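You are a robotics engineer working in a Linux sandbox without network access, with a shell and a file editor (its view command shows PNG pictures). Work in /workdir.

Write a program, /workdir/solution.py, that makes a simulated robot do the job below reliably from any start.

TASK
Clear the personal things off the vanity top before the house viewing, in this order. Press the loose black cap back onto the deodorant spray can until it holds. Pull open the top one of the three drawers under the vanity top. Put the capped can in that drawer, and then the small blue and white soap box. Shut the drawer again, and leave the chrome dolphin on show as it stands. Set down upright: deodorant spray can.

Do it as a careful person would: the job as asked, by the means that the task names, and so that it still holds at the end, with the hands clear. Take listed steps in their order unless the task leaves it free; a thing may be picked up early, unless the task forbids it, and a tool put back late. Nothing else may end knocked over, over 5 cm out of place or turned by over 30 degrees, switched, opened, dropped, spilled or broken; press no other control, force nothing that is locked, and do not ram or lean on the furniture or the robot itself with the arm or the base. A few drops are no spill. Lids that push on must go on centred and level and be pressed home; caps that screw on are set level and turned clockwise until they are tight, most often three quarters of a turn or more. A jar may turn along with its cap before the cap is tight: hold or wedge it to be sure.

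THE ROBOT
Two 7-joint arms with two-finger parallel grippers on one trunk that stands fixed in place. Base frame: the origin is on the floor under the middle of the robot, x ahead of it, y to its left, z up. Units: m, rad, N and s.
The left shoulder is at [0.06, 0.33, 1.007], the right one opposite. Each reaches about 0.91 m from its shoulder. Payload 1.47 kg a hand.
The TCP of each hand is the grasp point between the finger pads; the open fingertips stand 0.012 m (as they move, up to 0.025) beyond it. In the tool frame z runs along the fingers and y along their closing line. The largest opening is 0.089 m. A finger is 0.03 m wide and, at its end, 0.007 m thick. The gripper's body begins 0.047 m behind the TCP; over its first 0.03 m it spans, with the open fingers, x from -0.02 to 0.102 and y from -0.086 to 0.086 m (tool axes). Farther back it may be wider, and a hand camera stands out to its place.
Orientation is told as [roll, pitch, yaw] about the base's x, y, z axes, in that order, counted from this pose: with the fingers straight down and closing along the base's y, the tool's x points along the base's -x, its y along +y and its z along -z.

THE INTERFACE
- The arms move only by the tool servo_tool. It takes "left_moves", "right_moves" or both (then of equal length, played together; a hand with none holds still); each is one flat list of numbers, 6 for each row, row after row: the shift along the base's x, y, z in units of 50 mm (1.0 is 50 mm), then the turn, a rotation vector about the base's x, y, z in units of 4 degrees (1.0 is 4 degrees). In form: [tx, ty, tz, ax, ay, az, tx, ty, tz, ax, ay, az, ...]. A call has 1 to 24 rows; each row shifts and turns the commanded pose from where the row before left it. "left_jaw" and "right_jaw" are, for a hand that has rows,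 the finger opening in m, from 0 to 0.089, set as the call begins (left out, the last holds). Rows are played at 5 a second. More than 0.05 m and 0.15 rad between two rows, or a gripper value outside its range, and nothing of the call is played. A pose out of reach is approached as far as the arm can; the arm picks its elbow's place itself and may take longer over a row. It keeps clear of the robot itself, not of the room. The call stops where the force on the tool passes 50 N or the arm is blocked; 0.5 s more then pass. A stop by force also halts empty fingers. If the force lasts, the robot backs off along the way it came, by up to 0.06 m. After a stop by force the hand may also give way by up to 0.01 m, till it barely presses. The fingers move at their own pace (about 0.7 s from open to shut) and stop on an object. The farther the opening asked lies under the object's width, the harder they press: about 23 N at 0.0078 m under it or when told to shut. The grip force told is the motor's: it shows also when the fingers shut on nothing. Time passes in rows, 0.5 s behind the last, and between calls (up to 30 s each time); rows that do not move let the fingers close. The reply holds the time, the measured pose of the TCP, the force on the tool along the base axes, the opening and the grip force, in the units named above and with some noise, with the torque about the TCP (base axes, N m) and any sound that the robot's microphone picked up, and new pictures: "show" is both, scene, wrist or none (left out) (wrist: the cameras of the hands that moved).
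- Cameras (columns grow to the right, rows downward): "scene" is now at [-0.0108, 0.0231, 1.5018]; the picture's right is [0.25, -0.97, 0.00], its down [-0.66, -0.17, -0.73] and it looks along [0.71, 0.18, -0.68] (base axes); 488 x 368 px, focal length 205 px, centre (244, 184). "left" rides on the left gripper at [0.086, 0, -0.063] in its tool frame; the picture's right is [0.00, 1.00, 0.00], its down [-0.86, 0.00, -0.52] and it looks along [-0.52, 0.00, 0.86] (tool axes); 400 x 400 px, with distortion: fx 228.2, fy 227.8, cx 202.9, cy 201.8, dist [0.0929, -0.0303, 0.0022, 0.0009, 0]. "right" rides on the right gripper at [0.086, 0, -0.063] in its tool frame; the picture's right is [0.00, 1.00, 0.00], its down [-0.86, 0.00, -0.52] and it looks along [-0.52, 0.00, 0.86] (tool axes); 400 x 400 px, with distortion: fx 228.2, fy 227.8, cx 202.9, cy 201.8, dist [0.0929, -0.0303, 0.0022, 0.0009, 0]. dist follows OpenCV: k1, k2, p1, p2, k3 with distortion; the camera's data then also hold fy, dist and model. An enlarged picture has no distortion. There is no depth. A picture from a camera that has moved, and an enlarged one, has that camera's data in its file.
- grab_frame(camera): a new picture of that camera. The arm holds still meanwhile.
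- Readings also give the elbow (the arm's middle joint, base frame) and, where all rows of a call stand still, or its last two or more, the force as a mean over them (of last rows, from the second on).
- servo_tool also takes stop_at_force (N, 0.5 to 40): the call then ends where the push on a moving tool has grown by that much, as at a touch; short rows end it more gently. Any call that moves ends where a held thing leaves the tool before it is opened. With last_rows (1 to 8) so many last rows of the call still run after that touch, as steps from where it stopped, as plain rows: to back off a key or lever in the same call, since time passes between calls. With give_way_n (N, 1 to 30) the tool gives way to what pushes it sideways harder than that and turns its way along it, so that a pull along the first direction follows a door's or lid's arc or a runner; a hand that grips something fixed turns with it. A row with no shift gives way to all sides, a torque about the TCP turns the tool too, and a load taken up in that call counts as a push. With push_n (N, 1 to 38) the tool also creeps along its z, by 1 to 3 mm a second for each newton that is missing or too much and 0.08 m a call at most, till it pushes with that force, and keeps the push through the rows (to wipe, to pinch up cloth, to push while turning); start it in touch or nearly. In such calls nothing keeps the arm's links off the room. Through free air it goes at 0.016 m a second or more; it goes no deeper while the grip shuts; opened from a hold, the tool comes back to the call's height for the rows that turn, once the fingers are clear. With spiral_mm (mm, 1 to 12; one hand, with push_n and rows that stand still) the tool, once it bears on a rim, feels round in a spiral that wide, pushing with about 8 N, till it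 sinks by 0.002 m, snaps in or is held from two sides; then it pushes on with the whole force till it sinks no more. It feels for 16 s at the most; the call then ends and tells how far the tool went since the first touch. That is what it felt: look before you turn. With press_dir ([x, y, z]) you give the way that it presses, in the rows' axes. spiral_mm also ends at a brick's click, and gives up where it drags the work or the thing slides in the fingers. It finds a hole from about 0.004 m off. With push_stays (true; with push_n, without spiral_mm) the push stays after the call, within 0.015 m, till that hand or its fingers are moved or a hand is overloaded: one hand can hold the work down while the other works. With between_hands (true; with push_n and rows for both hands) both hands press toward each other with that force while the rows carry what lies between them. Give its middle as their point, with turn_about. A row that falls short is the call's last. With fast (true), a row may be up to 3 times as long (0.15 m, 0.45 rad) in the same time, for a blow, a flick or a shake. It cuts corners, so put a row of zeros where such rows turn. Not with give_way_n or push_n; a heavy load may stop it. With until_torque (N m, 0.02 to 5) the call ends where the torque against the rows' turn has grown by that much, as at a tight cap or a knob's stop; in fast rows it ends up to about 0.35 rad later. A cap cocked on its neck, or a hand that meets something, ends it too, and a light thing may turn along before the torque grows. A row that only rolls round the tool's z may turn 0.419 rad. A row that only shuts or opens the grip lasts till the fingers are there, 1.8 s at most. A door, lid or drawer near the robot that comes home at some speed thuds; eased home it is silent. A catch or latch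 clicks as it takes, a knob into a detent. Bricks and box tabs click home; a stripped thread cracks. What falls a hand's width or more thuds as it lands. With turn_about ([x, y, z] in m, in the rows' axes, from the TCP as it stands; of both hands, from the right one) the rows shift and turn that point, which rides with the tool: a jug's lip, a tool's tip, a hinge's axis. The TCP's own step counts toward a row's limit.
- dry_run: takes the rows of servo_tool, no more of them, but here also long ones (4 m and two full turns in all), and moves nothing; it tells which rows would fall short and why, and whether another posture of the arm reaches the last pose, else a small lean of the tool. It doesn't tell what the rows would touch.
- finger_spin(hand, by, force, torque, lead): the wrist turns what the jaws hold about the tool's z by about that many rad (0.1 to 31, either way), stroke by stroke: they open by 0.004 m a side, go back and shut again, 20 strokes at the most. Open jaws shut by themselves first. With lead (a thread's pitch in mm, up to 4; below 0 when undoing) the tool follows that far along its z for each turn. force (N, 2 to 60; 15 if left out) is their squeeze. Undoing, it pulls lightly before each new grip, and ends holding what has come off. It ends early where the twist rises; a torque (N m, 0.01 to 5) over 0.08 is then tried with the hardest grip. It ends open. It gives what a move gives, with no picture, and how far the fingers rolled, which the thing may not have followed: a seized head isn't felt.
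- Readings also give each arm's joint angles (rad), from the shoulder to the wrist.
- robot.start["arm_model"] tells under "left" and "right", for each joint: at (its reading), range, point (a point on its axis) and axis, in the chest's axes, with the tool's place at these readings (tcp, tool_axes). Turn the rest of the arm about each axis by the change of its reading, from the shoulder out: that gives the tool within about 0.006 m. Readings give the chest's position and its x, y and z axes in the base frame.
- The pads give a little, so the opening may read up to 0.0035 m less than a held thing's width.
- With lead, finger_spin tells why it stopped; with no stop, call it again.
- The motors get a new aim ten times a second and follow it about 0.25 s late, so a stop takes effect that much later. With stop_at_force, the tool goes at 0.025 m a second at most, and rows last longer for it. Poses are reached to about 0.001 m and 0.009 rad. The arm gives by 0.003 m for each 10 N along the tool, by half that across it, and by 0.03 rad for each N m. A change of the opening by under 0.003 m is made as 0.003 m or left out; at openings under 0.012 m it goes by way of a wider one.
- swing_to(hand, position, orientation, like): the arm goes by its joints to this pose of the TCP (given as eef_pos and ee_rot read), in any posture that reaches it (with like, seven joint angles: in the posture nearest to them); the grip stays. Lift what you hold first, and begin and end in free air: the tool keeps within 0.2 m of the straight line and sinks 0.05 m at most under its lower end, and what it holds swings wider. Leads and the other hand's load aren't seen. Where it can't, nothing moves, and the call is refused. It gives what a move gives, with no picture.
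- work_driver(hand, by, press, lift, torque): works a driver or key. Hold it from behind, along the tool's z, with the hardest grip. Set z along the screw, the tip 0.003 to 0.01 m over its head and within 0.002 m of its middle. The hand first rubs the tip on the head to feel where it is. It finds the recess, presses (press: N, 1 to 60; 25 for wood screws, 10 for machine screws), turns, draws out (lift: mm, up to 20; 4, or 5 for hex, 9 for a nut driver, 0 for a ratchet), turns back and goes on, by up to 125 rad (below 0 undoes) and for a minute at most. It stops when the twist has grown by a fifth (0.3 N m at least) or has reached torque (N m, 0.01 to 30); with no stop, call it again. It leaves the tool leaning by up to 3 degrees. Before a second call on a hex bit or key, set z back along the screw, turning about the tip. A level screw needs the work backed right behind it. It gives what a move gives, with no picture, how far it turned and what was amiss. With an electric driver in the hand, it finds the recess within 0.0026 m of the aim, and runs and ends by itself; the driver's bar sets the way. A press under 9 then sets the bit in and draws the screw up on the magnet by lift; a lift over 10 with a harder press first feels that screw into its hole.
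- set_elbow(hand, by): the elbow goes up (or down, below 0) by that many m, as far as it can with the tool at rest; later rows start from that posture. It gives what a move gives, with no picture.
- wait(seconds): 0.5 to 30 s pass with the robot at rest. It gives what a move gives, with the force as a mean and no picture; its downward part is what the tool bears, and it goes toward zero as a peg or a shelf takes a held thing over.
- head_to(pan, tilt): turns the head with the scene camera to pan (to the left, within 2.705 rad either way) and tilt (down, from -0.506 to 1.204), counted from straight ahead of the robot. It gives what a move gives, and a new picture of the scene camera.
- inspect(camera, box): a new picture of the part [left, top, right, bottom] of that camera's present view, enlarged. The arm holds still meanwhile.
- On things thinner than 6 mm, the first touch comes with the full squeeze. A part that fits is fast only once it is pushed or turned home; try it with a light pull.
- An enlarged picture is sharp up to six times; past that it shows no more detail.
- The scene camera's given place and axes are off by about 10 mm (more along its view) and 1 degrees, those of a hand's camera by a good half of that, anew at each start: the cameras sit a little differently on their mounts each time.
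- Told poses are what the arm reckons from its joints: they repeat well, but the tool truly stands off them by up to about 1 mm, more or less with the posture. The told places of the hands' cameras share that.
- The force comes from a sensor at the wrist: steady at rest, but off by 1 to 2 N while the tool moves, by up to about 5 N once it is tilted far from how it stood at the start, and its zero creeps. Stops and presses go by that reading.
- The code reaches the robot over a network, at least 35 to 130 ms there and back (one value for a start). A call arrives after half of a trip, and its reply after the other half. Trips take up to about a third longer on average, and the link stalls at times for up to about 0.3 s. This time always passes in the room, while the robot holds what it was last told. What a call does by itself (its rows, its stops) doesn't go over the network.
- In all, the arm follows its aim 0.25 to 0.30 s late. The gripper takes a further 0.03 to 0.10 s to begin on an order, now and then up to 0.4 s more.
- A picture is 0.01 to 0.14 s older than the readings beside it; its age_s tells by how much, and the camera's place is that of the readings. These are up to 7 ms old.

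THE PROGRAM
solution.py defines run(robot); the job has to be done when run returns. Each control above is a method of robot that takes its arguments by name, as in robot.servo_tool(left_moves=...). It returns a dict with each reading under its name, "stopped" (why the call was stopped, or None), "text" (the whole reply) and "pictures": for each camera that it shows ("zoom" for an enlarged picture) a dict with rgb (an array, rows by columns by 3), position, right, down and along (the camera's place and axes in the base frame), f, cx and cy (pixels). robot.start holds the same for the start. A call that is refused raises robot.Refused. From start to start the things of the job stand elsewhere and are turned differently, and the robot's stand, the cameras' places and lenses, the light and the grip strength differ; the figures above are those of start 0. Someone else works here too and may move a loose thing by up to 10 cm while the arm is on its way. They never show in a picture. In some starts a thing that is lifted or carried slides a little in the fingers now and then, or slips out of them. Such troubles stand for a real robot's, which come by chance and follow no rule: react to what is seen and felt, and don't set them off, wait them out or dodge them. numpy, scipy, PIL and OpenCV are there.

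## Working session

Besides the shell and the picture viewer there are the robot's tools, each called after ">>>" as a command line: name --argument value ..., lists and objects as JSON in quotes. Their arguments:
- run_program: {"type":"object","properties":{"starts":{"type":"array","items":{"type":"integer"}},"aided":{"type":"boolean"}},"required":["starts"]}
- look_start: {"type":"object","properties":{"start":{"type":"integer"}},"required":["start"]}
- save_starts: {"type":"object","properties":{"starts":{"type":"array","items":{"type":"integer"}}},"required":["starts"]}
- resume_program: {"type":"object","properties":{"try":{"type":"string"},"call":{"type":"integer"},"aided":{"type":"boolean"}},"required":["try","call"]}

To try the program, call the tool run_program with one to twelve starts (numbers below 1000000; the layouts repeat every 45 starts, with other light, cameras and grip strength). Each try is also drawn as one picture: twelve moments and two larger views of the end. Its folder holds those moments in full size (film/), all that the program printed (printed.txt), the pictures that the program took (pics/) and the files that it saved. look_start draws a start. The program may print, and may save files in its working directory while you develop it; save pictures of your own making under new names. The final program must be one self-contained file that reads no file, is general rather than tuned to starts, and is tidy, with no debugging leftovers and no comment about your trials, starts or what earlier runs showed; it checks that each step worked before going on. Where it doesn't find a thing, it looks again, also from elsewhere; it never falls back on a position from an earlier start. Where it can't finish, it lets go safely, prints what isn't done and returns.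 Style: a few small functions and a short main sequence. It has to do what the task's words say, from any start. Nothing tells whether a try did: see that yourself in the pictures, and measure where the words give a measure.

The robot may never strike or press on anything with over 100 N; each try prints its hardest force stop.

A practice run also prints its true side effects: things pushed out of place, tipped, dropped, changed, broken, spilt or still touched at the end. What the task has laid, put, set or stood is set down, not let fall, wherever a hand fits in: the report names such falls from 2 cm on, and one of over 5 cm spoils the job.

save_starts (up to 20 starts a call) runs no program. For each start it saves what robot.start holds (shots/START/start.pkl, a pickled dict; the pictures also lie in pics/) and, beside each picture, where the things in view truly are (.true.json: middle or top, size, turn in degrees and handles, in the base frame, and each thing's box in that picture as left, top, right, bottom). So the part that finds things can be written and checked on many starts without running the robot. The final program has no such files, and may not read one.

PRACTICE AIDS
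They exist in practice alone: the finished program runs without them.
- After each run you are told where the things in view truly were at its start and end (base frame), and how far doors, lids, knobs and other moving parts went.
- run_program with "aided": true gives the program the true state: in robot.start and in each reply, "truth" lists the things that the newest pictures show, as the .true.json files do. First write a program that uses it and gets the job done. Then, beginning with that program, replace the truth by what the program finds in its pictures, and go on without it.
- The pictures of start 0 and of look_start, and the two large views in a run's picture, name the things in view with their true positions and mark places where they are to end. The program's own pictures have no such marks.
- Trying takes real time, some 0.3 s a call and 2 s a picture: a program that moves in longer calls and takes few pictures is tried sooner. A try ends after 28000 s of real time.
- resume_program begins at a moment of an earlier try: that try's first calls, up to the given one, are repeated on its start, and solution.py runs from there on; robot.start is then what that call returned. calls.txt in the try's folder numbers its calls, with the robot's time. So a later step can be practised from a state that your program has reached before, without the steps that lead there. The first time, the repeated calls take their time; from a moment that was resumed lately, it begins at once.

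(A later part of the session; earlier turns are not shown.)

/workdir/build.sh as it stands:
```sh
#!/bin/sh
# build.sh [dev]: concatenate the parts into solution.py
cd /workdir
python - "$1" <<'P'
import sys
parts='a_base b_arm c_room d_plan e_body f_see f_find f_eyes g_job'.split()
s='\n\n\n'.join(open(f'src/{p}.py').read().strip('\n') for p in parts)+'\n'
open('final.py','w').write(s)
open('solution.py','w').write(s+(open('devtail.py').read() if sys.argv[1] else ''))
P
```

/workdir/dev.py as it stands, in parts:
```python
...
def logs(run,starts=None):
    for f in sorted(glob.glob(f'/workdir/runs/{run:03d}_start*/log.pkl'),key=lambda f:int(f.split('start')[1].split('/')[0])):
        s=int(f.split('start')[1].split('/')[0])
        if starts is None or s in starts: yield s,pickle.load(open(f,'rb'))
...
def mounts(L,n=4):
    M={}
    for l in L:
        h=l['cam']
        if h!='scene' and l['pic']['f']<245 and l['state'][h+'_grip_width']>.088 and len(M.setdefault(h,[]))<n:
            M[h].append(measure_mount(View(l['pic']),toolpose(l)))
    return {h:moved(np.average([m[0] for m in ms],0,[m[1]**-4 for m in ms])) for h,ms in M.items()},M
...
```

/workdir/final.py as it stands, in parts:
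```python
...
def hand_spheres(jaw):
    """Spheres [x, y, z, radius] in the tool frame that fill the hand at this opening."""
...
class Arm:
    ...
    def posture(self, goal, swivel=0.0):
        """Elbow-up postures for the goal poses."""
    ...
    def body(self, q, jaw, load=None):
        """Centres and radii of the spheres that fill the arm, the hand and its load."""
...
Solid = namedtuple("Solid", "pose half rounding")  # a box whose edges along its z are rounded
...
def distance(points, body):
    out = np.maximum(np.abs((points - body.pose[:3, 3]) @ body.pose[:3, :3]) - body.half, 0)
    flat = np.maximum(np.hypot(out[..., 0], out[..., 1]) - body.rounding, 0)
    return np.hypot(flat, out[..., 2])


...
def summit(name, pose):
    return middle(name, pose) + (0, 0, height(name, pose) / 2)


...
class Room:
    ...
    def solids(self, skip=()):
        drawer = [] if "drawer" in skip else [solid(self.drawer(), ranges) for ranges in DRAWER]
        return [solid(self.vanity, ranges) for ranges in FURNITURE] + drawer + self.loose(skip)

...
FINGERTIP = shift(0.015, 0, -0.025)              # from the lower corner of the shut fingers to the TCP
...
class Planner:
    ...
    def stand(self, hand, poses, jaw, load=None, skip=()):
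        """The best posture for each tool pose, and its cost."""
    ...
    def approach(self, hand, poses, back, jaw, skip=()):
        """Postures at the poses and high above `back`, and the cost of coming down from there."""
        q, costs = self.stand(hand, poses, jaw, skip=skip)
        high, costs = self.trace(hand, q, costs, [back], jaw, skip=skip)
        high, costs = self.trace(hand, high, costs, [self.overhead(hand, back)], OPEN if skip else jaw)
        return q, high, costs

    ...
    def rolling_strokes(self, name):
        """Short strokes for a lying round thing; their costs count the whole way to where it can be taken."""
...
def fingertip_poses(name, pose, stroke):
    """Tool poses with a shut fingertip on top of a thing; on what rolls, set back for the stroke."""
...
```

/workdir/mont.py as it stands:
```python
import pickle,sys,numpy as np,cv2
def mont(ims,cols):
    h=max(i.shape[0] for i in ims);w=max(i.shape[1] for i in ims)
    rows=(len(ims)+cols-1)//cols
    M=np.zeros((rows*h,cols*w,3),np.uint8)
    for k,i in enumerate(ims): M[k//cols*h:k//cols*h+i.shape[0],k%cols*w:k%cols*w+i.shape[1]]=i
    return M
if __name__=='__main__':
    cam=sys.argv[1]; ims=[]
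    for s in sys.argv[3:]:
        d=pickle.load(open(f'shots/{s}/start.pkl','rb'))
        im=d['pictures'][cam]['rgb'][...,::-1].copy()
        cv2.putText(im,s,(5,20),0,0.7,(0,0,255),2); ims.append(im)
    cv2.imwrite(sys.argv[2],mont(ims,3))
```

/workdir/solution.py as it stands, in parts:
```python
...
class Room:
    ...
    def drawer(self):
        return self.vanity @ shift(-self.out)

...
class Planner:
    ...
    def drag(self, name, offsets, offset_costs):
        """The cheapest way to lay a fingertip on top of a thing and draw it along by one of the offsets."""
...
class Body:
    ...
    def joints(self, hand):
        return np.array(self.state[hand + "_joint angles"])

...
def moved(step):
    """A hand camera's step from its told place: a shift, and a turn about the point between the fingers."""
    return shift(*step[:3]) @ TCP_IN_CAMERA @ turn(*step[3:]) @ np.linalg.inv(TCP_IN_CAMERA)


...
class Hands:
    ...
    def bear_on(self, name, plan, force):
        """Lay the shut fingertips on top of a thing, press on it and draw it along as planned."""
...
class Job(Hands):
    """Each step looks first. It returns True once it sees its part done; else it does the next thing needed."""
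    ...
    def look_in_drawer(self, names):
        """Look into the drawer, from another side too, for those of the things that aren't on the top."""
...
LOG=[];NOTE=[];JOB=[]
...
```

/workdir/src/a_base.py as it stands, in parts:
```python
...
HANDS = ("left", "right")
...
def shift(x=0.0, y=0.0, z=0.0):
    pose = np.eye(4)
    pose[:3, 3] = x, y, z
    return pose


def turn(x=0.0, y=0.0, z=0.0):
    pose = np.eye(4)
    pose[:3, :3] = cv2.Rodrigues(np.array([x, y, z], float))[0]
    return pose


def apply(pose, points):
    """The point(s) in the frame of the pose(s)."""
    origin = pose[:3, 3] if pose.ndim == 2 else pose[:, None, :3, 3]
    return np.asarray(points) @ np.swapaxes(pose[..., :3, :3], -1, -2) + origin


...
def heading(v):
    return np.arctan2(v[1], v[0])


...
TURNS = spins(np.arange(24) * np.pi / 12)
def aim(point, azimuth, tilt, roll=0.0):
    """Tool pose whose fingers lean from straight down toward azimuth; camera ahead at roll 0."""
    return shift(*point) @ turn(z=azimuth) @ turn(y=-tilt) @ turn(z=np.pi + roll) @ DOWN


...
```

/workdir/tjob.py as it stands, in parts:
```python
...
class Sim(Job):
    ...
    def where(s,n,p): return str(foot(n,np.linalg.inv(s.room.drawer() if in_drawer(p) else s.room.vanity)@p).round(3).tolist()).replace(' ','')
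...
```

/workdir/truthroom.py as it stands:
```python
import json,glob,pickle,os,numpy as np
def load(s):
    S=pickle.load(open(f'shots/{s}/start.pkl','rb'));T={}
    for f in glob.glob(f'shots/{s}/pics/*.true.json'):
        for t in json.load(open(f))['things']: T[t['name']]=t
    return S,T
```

>>> run_program --starts '[48,50,53,58,67,87]' --aided true

```text
start 48: the program ran to its end; ended at 393 s after 183 calls; force stops 0; side effects: deodorant tipped; picture: runs/025_start48/film.png
truly, at the start (base frame, m): deodorant can middle [0.676, -0.093, 0.927], turned -56.0 degrees; vanity top drawer middle [0.743, 0.01, 0.638], slid to 0.0 (shut 0.0, open 0.293); soap box middle [0.907, 0.03, 0.867], turned 88.0 degrees
truly, at the end (base frame, m): deodorant can middle [0.386, 0.03, 0.62], turned 0.0 degrees; vanity top drawer middle [0.47, 0.01, 0.638], slid to 0.2726 (shut 0.0, open 0.293); vanity top drawer top [0.531, 0.01, 0.596], turned -90.0 degrees; soap box middle [0.907, 0.03, 0.867], turned 88.0 degrees
truly, parts that move: vanity top drawer slides from 0 (shut) to 293 (open) mm: 0 at the start, 0 to 272.6 on the way, 272.6 at the end; window basin hot tap turns from 0 (shut) to 90 (open) degrees: 0 at the start, 0 to 0 on the way, 0 at the end; side basin cold tap turns from 0 (shut) to 90 (open) degrees: 0 at the start, 0 to 0 on the way, 0 at the end; vanity middle drawer slides from 0 (shut) to 293 (open) mm: 0 at the start, 0 to 0 on the way, 0 at the end
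 STOP 80.4 stopped in row 7 (right hand): the held thing left the tool; the commanded pose is now the measured one
 trouble 80.4 #12 the cap slipped out of the fingers
 STOP 319.0 stopped in row 19 (right hand): the held thing left the tool; the commanded pose is now the measured one
 trouble 319.0 #36 the capped can slipped out of the fingers
 trouble 328.9 #38 no way to reach it was found
 trouble 337.4 #40 no way to reach it was found
 trouble 345.9 #42 no way to reach it was found
 trouble 354.4 #44 no way to reach it was found
 trouble 362.6 #46 no way to reach it was found
 trouble 370.9 #48 no way to reach it was found
 trouble 379.1 #50 no way to reach it was found
 trouble 387.4 #52 no way to reach it was found
 trouble 392.9 #52 no way to reach it was found
Not done (no way to reach it was found): put the can in, put the soap box in, shut the drawer
 t 392.9 pics 53 real 481

start 50: the program ran to its end; ended at 563 s after 230 calls; force stops 0; side effects: deodorant tipped; picture: runs/025_start50/film.png
truly, at the start (base frame, m): deodorant can middle [0.631, -0.075, 0.927], turned -88.0 degrees; vanity top drawer middle [0.693, 0.01, 0.638], slid to 0.0 (shut 0.0, open 0.293); soap box middle [0.644, 0.142, 0.867], turned 110.0 degrees
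truly, at the end (base frame, m): deodorant can middle [0.343, -0.105, 0.667], turned -150.0 degrees; vanity top drawer middle [0.417, 0.01, 0.638], slid to 0.2756 (shut 0.0, open 0.293); vanity top drawer top [0.478, 0.01, 0.596], turned -90.0 degrees; soap box middle [0.644, 0.142, 0.867], turned 110.0 degrees; lid middle [0.331, -0.151, 0.715], turned 149.0 degrees
truly, parts that move: vanity top drawer slides from 0 (shut) to 293 (open) mm: 0 at the start, 0 to 275.6 on the way, 275.6 at the end; vanity middle drawer slides from 0 (shut) to 293 (open) mm: 0 at the start, 0 to 0 on the way, 0 at the end; side basin cold tap turns from 0 (shut) to 90 (open) degrees: 0 at the start, 0 to 0 on the way, 0 at the end
 STOP 295.9 stopped in row 19 (left hand): the held thing left the tool; the commanded pose is now the measured one
 trouble 295.9 #27 the capped can slipped out of the fingers
 trouble 330.6 #30 the capped can is no longer where it was
 trouble 376.0 #33 the capped can is no longer where it was
 trouble 410.8 #36 the capped can is no longer where it was
 trouble 436.7 #39 the capped can is no longer where it was
 trouble 474.0 #42 the capped can is no longer where it was
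 trouble 508.1 #45 the capped can is no longer where it was
 trouble 532.9 #48 the capped can is no longer where it was
 trouble 558.2 #51 the capped can is no longer where it was
 trouble 563.0 #51 the capped can is no longer where it was
Not done (the capped can is no longer where it was): put the can in, put the soap box in, shut the drawer
 t 563.0 pics 52 real 598

start 53: the program ran to its end; ended at 466 s after 201 calls; force stops 0; side effects: none; picture: runs/025_start53/film.png
truly, at the start (base frame, m): deodorant can middle [0.869, -0.018, 0.927], turned -9.0 degrees; vanity top drawer middle [0.695, 0.214, 0.638], slid to 0.0 (shut 0.0, open 0.293); soap box middle [0.754, 0.293, 0.867], turned 116.0 degrees
truly, at the end (base frame, m): deodorant can middle [0.754, 0.123, 0.673], turned -84.0 degrees; vanity top drawer middle [0.695, 0.214, 0.638], slid to -0.0 (shut 0.0, open 0.293); soap box middle [0.642, 0.264, 0.613], turned 104.0 degrees
truly, parts that move: vanity top drawer slides from 0 (shut) to 293 (open) mm: 0 at the start, 0 to 270.8 on the way, -0 at the end; side basin cold tap turns from 0 (shut) to 90 (open) degrees: 0 at the start, 0 to 0 on the way, 0 at the end; side basin hot tap turns from 0 (shut) to 90 (open) degrees: 0 at the start, 0 to 0 on the way, 0 at the end; vanity middle drawer slides from 0 (shut) to 293 (open) mm: 0 at the start, 0 to 0 on the way, 0 at the end; side basin right door turns from 0 (shut) to 100 (open) degrees: 0 at the start, 0 to 0 on the way, 0 at the end
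 t 465.7 pics 43 real 500

start 58: the program ran to its end; ended at 453 s after 190 calls; force stops 0; side effects: none; picture: runs/025_start58/film.png
truly, at the start (base frame, m): deodorant can middle [0.696, 0.092, 0.927], turned -22.0 degrees; vanity top drawer middle [0.695, 0.214, 0.638], slid to 0.0 (shut 0.0, open 0.293); soap box middle [0.621, 0.325, 0.867], turned 45.0 degrees
truly, at the end (base frame, m): deodorant can middle [0.712, 0.084, 0.673], turned -56.0 degrees; vanity top drawer middle [0.695, 0.214, 0.638], slid to -0.0 (shut 0.0, open 0.293); soap box middle [0.641, 0.266, 0.613], turned 14.0 degrees
truly, parts that move: vanity top drawer slides from 0 (shut) to 293 (open) mm: 0 at the start, 0 to 270.2 on the way, -0 at the end; side basin cold tap turns from 0 (shut) to 90 (open) degrees: 0 at the start, 0 to 0 on the way, 0 at the end; vanity middle drawer slides from 0 (shut) to 293 (open) mm: 0 at the start, 0 to 0 on the way, 0 at the end; side basin right door turns from 0 (shut) to 100 (open) degrees: 0 at the start, 0 to 0 on the way, 0 at the end
 STOP 263.8 stopped in row 11 (left hand): the held thing left the tool; the commanded pose is now the measured one
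 trouble 263.8 #27 the capped can slipped out of the fingers
 t 452.9 pics 43 real 513

start 67: the program ran to its end; ended at 588 s after 245 calls; force stops 0; side effects: none; picture: runs/025_start67/film.png
truly, at the start (base frame, m): deodorant can middle [0.907, -0.164, 0.927], turned 58.0 degrees; vanity top drawer middle [0.693, 0.01, 0.638], slid to 0.0 (shut 0.0, open 0.293); soap box middle [0.886, 0.045, 0.867], turned 50.0 degrees
truly, at the end (base frame, m): vanity top drawer middle [0.693, 0.01, 0.638], slid to -0.0 (shut 0.0, open 0.293); soap box middle [0.711, 0.085, 0.613], turned 90.0 degrees
truly, parts that move: vanity top drawer slides from 0 (shut) to 293 (open) mm: 0 at the start, 0 to 276.2 on the way, -0 at the end; window basin hot tap turns from 0 (shut) to 90 (open) degrees: 0 at the start, 0 to 0 on the way, 0 at the end; vanity middle drawer slides from 0 (shut) to 293 (open) mm: 0 at the start, 0 to 0 on the way, 0 at the end; side basin cold tap turns from 0 (shut) to 90 (open) degrees: 0 at the start, 0 to 0 on the way, 0 at the end; side basin hot tap turns from 0 (shut) to 90 (open) degrees: 0 at the start, 0 to 0 on the way, 0 at the end; side basin right door turns from 0 (shut) to 100 (open) degrees: 0 at the start, 0 to 0 on the way, 0 at the end
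 t 587.9 pics 50 real 556

start 87: the program ran to its end; ended at 807 s after 321 calls; force stops 0; side effects: none; picture: runs/025_start87/film.png
truly, at the start (base frame, m): deodorant can middle [0.856, 0.27, 0.927], turned -61.0 degrees; vanity top drawer middle [0.624, 0.285, 0.638], slid to 0.0 (shut 0.0, open 0.293); soap box middle [0.568, 0.264, 0.867], turned -40.0 degrees
truly, at the end (base frame, m): deodorant can middle [0.667, 0.18, 0.673], turned 174.0 degrees; vanity top drawer middle [0.624, 0.285, 0.638], slid to -0.0 (shut 0.0, open 0.293); soap box middle [0.583, 0.352, 0.613], turned -91.0 degrees
truly, parts that move: vanity top drawer slides from 0 (shut) to 293 (open) mm: 0 at the start, 0 to 271.7 on the way, -0 at the end; side basin cold tap turns from 0 (shut) to 90 (open) degrees: 0 at the start, 0 to 0 on the way, 0 at the end; side basin hot tap turns from 0 (shut) to 90 (open) degrees: 0 at the start, 0 to 0 on the way, 0 at the end; vanity middle drawer slides from 0 (shut) to 293 (open) mm: 0 at the start, 0 to 0 on the way, 0 at the end; side basin right door turns from 0 (shut) to 100 (open) degrees: 0 at the start, 0 to 0 on the way, 0 at the end
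 STOP 309.9 stopped in row 10 (left hand): the held thing left the tool; the commanded pose is now the measured one
 trouble 309.9 #27 the capped can slipped out of the fingers
 t 807.1 pics 63 real 785
```

```bash
cd /workdir && grep -n -B3 -A14 "left the tool" runs/025_start50/notes.txt | cut -c1-170 | head -40; grep -A12 "capped can slipped" runs/025_start48/notes.txt | cut -c1-170;  grep -A22 "capped can slipped" runs/025_start87/notes.txt | cut -c1-170; python - <<'E'
import pickle,cv2
from mont import mont
ims=[]
for s,idx in((48,(37,38)),(50,(28,29,30)),(87,(28,))):
    L=pickle.load(open(f'runs/025_start{s}/log.pkl','rb'))
    for i in idx:
        im=L[i]['pic']['rgb'][...,::-1].copy();cv2.putText(im,f"{s}/{i} {L[i]['name']}",(5,15),0,0.5,(0,0,255),1); ims.append(im)
cv2.imwrite('v/a.png',mont(ims,3))
E
```

```text
25-281 #25 track capped can -> capped can [ 0.103 -0.08   0.85 ] 1.0 0.97 err [0. 1.] tilt 0
26-285 #26 track capped can -> capped can [ 0.103 -0.082  0.85 ] 1.0 0.9 err [ 0. -1.] tilt 0
27-288 #27 track capped can -> capped can [ 0.103 -0.084  0.85 ] 1.0 0.77 err [-0. -3.] tilt 0
28:296 STOP stopped in row 19 (left hand): the held thing left the tool; the commanded pose is now the measured one
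29-296 heard thud
30-296 FAILED the capped can slipped out of the fingers
31-308 #29 examine capped can -> capped can [-0.183 -0.136  0.596] 0.0 0.62 err [  4. -24.] tilt 45
32-308 carry capped can None
33-308 carry capped can None
34-308 carry capped can None
35-308 drag capped can ('right', -3.1, [-0.0])
36-331 FAILED the capped can is no longer where it was
37-351 #32 examine capped can -> capped can [-0.182 -0.13   0.596] 0.0 0.62 err [  5. -17.] tilt 45
38-351 carry capped can None
39-351 carry capped can None
40-351 carry capped can None
41-351 drag capped can ('right', -4.1, [-0.0])
42-376 FAILED the capped can is no longer where it was
319 FAILED the capped can slipped out of the fingers
320 heard thud
329 #38 examine capped can -> capped can [-0.196  0.026  0.596] 0.0 0.83 err [0. 8.] tilt 90
329 carry capped can None
329 carry capped can None
329 carry capped can None
329 drag capped can None
329 FAILED no way to reach it was found
337 #40 examine capped can -> capped can [-0.196  0.026  0.596] 0.0 0.83 err [0. 8.] tilt 90
337 carry capped can None
337 carry capped can None
337 carry capped can None
337 drag capped can None
310 FAILED the capped can slipped out of the fingers
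327 #29 examine capped can -> capped can [-0.167  0.031  0.596] 0.0 0.85 err [-6.  5.] tilt 90
327 carry capped can None
327 carry capped can None
327 carry capped can None
327 drag capped can ('left', -3.3, [-0.0])
355 #30 track capped can -> capped can [-0.167  0.028  0.596] 0.0 0.86 err [-4.  4.] tilt 90
366 lower -0.0017 [ 0.9 -0.7 -1.7]
370 push 7 [array([ 3.2, -3.7,  7. ])]
392 #32 examine capped can -> capped can [-0.165  0.033  0.596] 0.0 0.85 err [-7.  6.] tilt 90
392 carry capped can None
392 carry capped can None
392 carry capped can None
392 drag capped can ('right', -3.9, [-0.0])
422 #33 track capped can -> capped can [-0.165  0.032  0.596] 0.0 0.88 err [-6.  4.] tilt 90
431 lower -0.0027 [-0.2 -0.1 -2.7]
435 push 7 [array([ 3.3, -2.5,  5.4])]
450 #35 examine capped can -> capped can [-0.158  0.035  0.596] 0.0 0.82 err [-6.  5.] tilt 90
450 carry capped can None
450 carry capped can ('right', 3.2, [-0.08, -1.65])
471 #36 track capped can -> capped can [-0.157  0.034  0.596] 0.0 0.89 err [-4.  6.] tilt 90
475 #37 track capped can -> capped can [-0.157  0.033  0.596] 0.0 0.72 err [-3.  5.] tilt 90
502 lower -0.0008 [ 0.3  0.5 -0.8]
```

View /workdir/v/a.png

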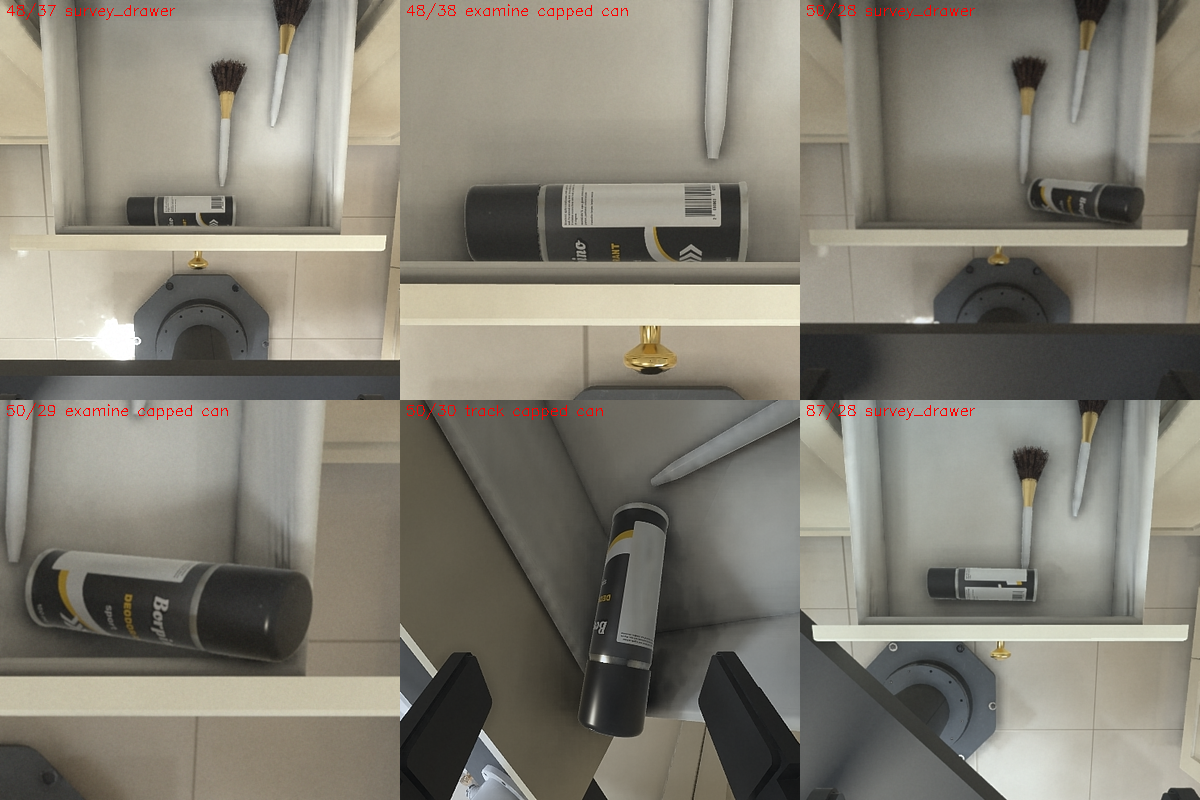

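```bash
cd /workdir && cat exp_tail.py | head -30; cat > t9.py <<'E'
from tjob import *
def state(run,start,i):
    s=Sim(start%45);room=s.room
    l=dict(logs(run,[start]))[start][i]
    room.vanity=l['vanity'];room.out=l['out'];room.things=dict(l['things']);room.brushes=[Solid(*b) for b in l['brushes']]
    return s
if __name__=='__main__':
    n='capped can';s=state(25,48,39);room=s.room;P=s.plan
    l=dict(logs(25,[48]))[48];pose=room.things[n]=[x for x in l[38]['scores'] if x[1]>.8][0][2];print(s.where(n,pose))
    off,c=P.rolling_strokes(n);o=np.argsort(c)[:5];print(off[o].round(3),c[o])
    T=fingertip_poses(n,pose,off[o[0]]);backs=shift(z=0.03)@T@shift(z=-.08)
    sp=hand_spheres(0);ce=apply(T,sp[:,:3]);S=room.solids((n,))
    sd=np.array([(distance(ce,b)-sp[:,3]).min(1) for b in S]);print('hand clear',(sd.min(0)>.002).sum(),len(T),np.sort(sd.min(0))[-5:],np.bincount(sd.argmin(0)))
    for h in HANDS:
        q,cs=P.stand(h,T,0.0,skip=(n,));print(h,np.isfinite(cs).sum())
        q,hi,cs=P.approach(h,T,backs,0.0,(n,));print(h,np.isfinite(cs).sum())
E
export OMP_NUM_THREADS=1 OPENBLAS_NUM_THREADS=1; python t9.py
```

```text
def _run(robot):
    J=Job(robot);J.find_drawers();J.survey(("soap box",));n="soap box";room=J.room
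    first=True
    for jaw,roll,tilt,force in ((0,0,.8,5),(0,0,1.0,5),(0,0,1.2,5),(0,0,1.2,10),(.06,.15,1.2,5),(.06,.3,1.2,5),(.06,.3,1.0,5),(.06,.15,1.0,5),(.06,.3,.8,5),(.06,-.3,1.0,5),(.03,0,1.0,5),(.03,0,1.2,5),(0,0,1.0,2.5),(0,0,1.1,5)):
        pose=room.things[n];top=summit(n,pose);a=heading(top[:2]-J.body.arms['left'].shoulder[:2]);way=turn(z=a)[:3,0]
        R=aim(top,a,tilt,roll);s=np.sign(R[2,1]) if roll else 0
        touch=R@shift(.015,-s*jaw/2,-.012-.013*np.sqrt(1-(jaw/OPEN)**2));back=shift(z=.03)@touch@shift(z=-.04)
        if first:
            q,high,c=J.plan.approach('left',touch[None],back[None],jaw,(n,));print(c)
            J.arrive(Plan(0,'left',high[0],dict(back=back)));first=False
        J.go(back);J.body.grip('left',jaw)
        ok=J.lower(touch,.02);z=(J.pose()-touch)[2,3]
        J.body.play('left',np.zeros((8,6)),push_n=force,press_dir=[0,0,-1]);f0=np.array(J.body.state['left_force']);p0=J.pose()
        J.body.play('left',[np.r_[-.005*way,0,0,0]]*5,push_n=force,press_dir=[0,0,-1]);f=np.array(J.body.state['left_force']);p1=J.pose()
        J.move(shift(z=.02)@J.pose());J.go(back);J.body.grip('left',OPEN)
        v=J.eyes.look('left');sc,p=Clues(v,top).best(n,around(foot(n,pose),.045,.003),spins(np.arange(-.45,.5,.09))@resting(n,pose));p=refine(v,n,p);room.note(n,p)
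        print(jaw,roll,tilt,force,'touch',ok,round(z*1e3,1),'F',round(f@way,1),round(f[2],1),'hand',round((p0-p1)[:3,3]@way*1e3),'soap',round((pose-p)[:3,3]@way*1e3),round(sc,2))
    J.rise()
[0.077,0.027,0.596]
[[ 0.04  0.06  0.  ]
 [ 0.04  0.04  0.  ]
 [ 0.04  0.02  0.  ]
 [ 0.04 -0.    0.  ]
 [ 0.04 -0.02 -0.  ]] [-1.84695962 -1.84695962 -1.84695962 -1.84695962 -0.84695962]
hand clear 23 1440 [0.00703041 0.00703041 0.00703041 0.00703041 0.00703041] [210   6   0   0   0   0   0   0   0   0   0   0   0  12  99  40 479 587
   0   0   2   5]
left 0
left 0
right 0
right 0
```

```bash
cd /workdir && cat > t14.py <<'E'
from t9 import *
n='capped can';s=state(25,48,39);room=s.room;P=s.plan
l=dict(logs(25,[48]))[48];pose=room.things[n]=[x for x in l[38]['scores'] if x[1]>.8][0][2]
tips=[FINGERTIP,FINGERTIP@turn(z=np.pi)]+[shift(0.007, 0, -0.025) @ turn(z=way * np.pi / 2) for way in (1, -1)]
print(s.body.arms['left'].limits.round(2))
for dx in(-.01,0,.005):
 for tilt in(0,.15,.3,.5,.8):
  o=''
  for tip in tips:
    T=np.array([aim(summit(n,pose)+(dx,0,0),heading(w),tilt)@tip for w in TURNS[:,:3,0]]);backs=shift(z=0.03)@T@shift(z=-.08)
    sp=hand_spheres(0);ce=apply(T,sp[:,:3]);S=room.solids((n,))
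    sd=np.array([(distance(ce,b)-sp[:,3]).min(1) for b in S]).min(0);o+=f' | {sd.max()*1e3:5.1f}'
    for h in HANDS:
        q,cs=P.stand(h,T,0.0,skip=(n,));o+=f' {h[0]}{np.isfinite(cs).sum()}'
        q,hi,cs=P.approach(h,T,backs,0.0,(n,));o+=f'/{np.isfinite(cs).sum()}'
  print(dx,tilt,o)
T=(aim(summit(n,pose),np.pi,.5)@tips[1])[None]
for h in HANDS:
  for sw in(0,.7,-.7):
    a=s.body.arms[h];q,m=a.posture(T,sw);ce,r=a.body(q,0.0);d=np.array([(distance(ce,b)-r)[0] for b in room.solids((n,))]);print(h,q.round(2),m.round(4),d.min().round(3),np.unravel_index(d.argmin(),d.shape))
E
export OMP_NUM_THREADS=1 OPENBLAS_NUM_THREADS=1; python t14.py
```

```text
[[-3.05  3.05]
 [-2.02  2.06]
 [-3.05  3.05]
 [-0.05  3.16]
 [-3.05  3.05]
 [-1.66  3.11]
 [-3.05  3.05]]
-0.01 0  | -17.8 l0/0 r0/0 | -12.0 l0/0 r0/0 |  -8.0 l0/0 r0/0 |  -8.0 l0/0 r0/0
-0.01 0.15  | -10.7 l0/0 r0/0 | -13.7 l0/0 r0/0 |  -8.2 l0/0 r0/0 |  -8.2 l0/0 r0/0
-0.01 0.3  |  -9.0 l0/0 r0/0 | -10.4 l0/0 r0/0 |  -6.8 l0/0 r0/0 |  -6.8 l0/0 r0/0
-0.01 0.5  | -15.3 l0/0 r0/0 |  -7.0 l0/0 r0/0 |  -1.9 l0/0 r0/0 |  -1.9 l0/0 r0/0
-0.01 0.8  |  -6.1 l0/0 r0/0 |  -6.1 l0/0 r0/0 |  -3.0 l0/0 r0/0 |  -3.0 l0/0 r0/0
0 0  |  -8.8 l0/0 r0/0 | -12.0 l0/0 r0/0 | -10.0 l0/0 r0/0 | -10.0 l0/0 r0/0
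0 0.15  |  -8.6 l0/0 r0/0 |  -6.1 l0/0 r0/0 |  -6.5 l0/0 r0/0 |  -6.5 l0/0 r0/0
0 0.3  |  -9.4 l0/0 r0/0 |  -6.0 l0/0 r0/0 |  -0.4 l0/0 r0/0 |  -0.4 l0/0 r0/0
0 0.5  |  -9.8 l0/0 r0/0 |  -2.2 l0/0 r0/0 |   8.1 l7/7 r7/7 |   8.1 l7/7 r7/7
0 0.8  |   3.9 l2/1 r1/1 |   3.9 l2/1 r2/1 |   7.0 l2/0 r2/1 |   7.0 l2/1 r2/0
0.005 0  |  -3.8 l0/0 r0/0 | -10.9 l0/0 r0/0 |  -7.5 l0/0 r0/0 |  -7.5 l0/0 r0/0
0.005 0.15  |  -8.6 l0/0 r0/0 |  -9.5 l0/0 r0/0 |  -5.2 l0/0 r0/0 |  -5.3 l0/0 r0/0
0.005 0.3  |  -9.4 l0/0 r0/0 |  -1.0 l0/0 r0/0 |   3.3 l1/1 r1/1 |   3.3 l1/1 r1/1
0.005 0.5  |  -5.2 l0/0 r0/0 |   2.8 l7/7 r7/7 |  12.8 l7/7 r7/7 |  12.8 l7/7 r7/7
0.005 0.8  |   8.9 l4/2 r3/2 |   8.9 l4/1 r4/2 |  10.5 l2/0 r2/1 |  10.5 l2/1 r2/0
left [[0.52 0.73 0.09 1.93 0.27 0.92 0.39]] [0.] -0.002 (np.int64(16), np.int64(21))
left [[ 0.11  0.83  0.52  1.93 -0.15  0.9   0.68]] [0.] -0.002 (np.int64(16), np.int64(21))
left [[ 0.95  0.78 -0.36  1.9   0.63  1.05  0.15]] [0.] -0.002 (np.int64(16), np.int64(21))
right [[0.63 0.84 0.11 1.71 0.29 1.   0.51]] [0.] -0.002 (np.int64(16), np.int64(21))
right [[ 0.28  0.93  0.51  1.72 -0.12  0.97  0.77]] [0.] -0.002 (np.int64(16), np.int64(21))
right [[ 1.    0.88 -0.34  1.68  0.66  1.12  0.28]] [0.] -0.002 (np.int64(16), np.int64(21))
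```

>>> save_starts --starts '[48,50,87,58]'

```text
shots/48: start.pkl, pics/000_scene.true.json, pics/000_right.true.json, pics/000_left.true.json
shots/50: start.pkl, pics/000_scene.true.json, pics/000_right.true.json, pics/000_left.true.json
shots/87: start.pkl, pics/000_scene.true.json, pics/000_right.true.json, pics/000_left.true.json
shots/58: start.pkl, pics/000_scene.true.json, pics/000_right.true.json, pics/000_left.true.json
```

```bash
cd /workdir && cat > resume_tail.py <<'E'

# ======== resume harness ========
def resumed(robot,RUN,START,IDX):
    now=robot.start;robot.start=pickle.load(open(f'/workdir/shots/{START}/start.pkl','rb'))
    J=Job(robot);J.body.state.update(now);room=J.room
    L=pickle.load(open(f'/workdir/runs/{RUN:03d}_start{START}/log.pkl','rb'));l=L[IDX]
    room.vanity=l['vanity'];room.out=l['out'];room.things=dict(l['things']);room.brushes=[Solid(*b) for b in l['brushes']]
    for h in HANDS:
        M=[x['mount'] for x in L[:IDX+1] if x['cam']==h][-1];r=Rotation.from_matrix(M[:3,:3]).as_rotvec()
        J.eyes.mounts[h].append((np.r_[(M@np.linalg.inv(moved(np.r_[0,0,0,r])))[:3,3],r],np.full(6,1e6)))
    J.hand=min(HANDS,key=lambda h:-J.body.joints(h)[0]);J.pressed_home=True
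    return J
def can_truth(J,T=None):
    T=T or LOG[-1]['truth'];d={t['name']:t for t in T[::-1]};D=np.linalg.inv(J.room.drawer());o=''
    if 'deodorant can' in d:
        c=apply(D,d['deodorant can']['centre']);o=f"can {c.round(3)} tilt {d['deodorant can']['tilt']}"
        if 'lid' in d: o+=f" head {np.degrees(heading(apply(D,d['lid']['centre'])-c)):.0f}"
    return o+' brushes '+' '.join(f"{apply(D,t['centre'])[:2].round(3)}/{t['yaw']:.0f}" for t in T if t['name']=='makeup brush')
E
grep -n "" runs/025_start48/calls.txt | sed -n 152,166p
cat > x1.py <<'E'

def _run(robot):
    J=resumed(robot,25,48,37);n='capped can';room=J.room
    J.look_in_drawer([n]);print(can_truth(J))
    def stroke(slide,roll,force,along):
        pose=room.things[n];a=pose[:3,2];c=np.cross((0,0,1),a);c*=np.sign(c@room.vanity[:3,0]);off=slide*a+2*roll*c
        global fingertip_poses
        tips=[FINGERTIP,FINGERTIP@turn(z=np.pi)]+[shift(0.007, 0, -0.025) @ turn(z=way * np.pi / 2) for way in (1, -1)]
        fingertip_poses=lambda *x:np.array([aim(summit(n,pose)+along*a,heading(w),t)@tip for w in TURNS[:,:3,0] for t in(.3,.5,.8,1.) for tip in tips])
        p=J.plan.drag(n,off[None],np.zeros(1))
        if not p: print('no plan');return
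        J.bear_on(n,p,force);J.look_in_drawer([n]);print('stroke',slide,roll,force,along,NOTE[[i for i,x in enumerate(NOTE) if ' push ' in x][-1]],'\n  ',can_truth(J))
    stroke(.04,0,7,0);stroke(-.04,0,15,0);stroke(0,.02,7,.05);stroke(0,.02,7,.05);stroke(.03,0,4,0)
E
./build.sh dev; cat resume_tail.py x1.py >> solution.py
```

```text
152:152 348.0 s inspect
153:153 351.2 s servo_tool
154:154 352.3 s swing_to
155:155 353.4 s servo_tool
156:156 354.4 s servo_tool
157:157 354.4 s inspect
158:158 356.4 s inspect
159:159 359.5 s servo_tool
160:160 360.5 s swing_to
161:161 361.7 s servo_tool
162:162 362.6 s servo_tool
163:163 362.7 s inspect
164:164 364.7 s inspect
165:165 367.7 s servo_tool
166:166 368.7 s swing_to
```

>>> resume_program --try "025_start48" --call 156 --aided true

```text
start 48: the program ran to its end; ended at 525 s after 83 calls; force stops 0; side effects: deodorant tipped; picture: runs/027_start48/film.png
truly, at the start (base frame, m): deodorant can middle [0.676, -0.093, 0.927], turned -56.0 degrees; vanity top drawer middle [0.743, 0.01, 0.638], slid to 0.0 (shut 0.0, open 0.293); soap box middle [0.907, 0.03, 0.867], turned 88.0 degrees
truly, at the end (base frame, m): deodorant can middle [0.407, 0.056, 0.62], turned 1.0 degrees; vanity top drawer middle [0.471, 0.01, 0.638], slid to 0.2725 (shut 0.0, open 0.293); vanity top drawer top [0.531, 0.01, 0.596], turned -90.0 degrees; soap box middle [0.907, 0.03, 0.867], turned 88.0 degrees
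truly, parts that move: vanity top drawer slides from 0 (shut) to 293 (open) mm: 0 at the start, 0 to 272.6 on the way, 272.5 at the end; window basin hot tap turns from 0 (shut) to 90 (open) degrees: 0 at the start, 0 to 0 on the way, 0 at the end; side basin cold tap turns from 0 (shut) to 90 (open) degrees: 0 at the start, 0 to 0 on the way, 0 at the end; vanity middle drawer slides from 0 (shut) to 293 (open) mm: 0 at the start, 0 to 0 on the way, 0 at the end
can [0.077 0.018 0.62 ] tilt 90 brushes 
stroke 0.04 0 7 0 394 push 7 [array([-0.4, -2.5,  6.6])] 
   can [0.085 0.055 0.62 ] tilt 90 brushes 
stroke -0.04 0 15 0 451 push 15 [array([-0.4,  4.6, 14. ])] 
   can [0.098 0.016 0.62 ] tilt 90 brushes 
no plan
no plan
stroke 0.03 0 4 0 504 push 4 [array([-0.4, -1.8,  2.7])] 
   can [0.098 0.044 0.62 ] tilt 90 brushes 
 t 523.2 pics 11 real 128
```

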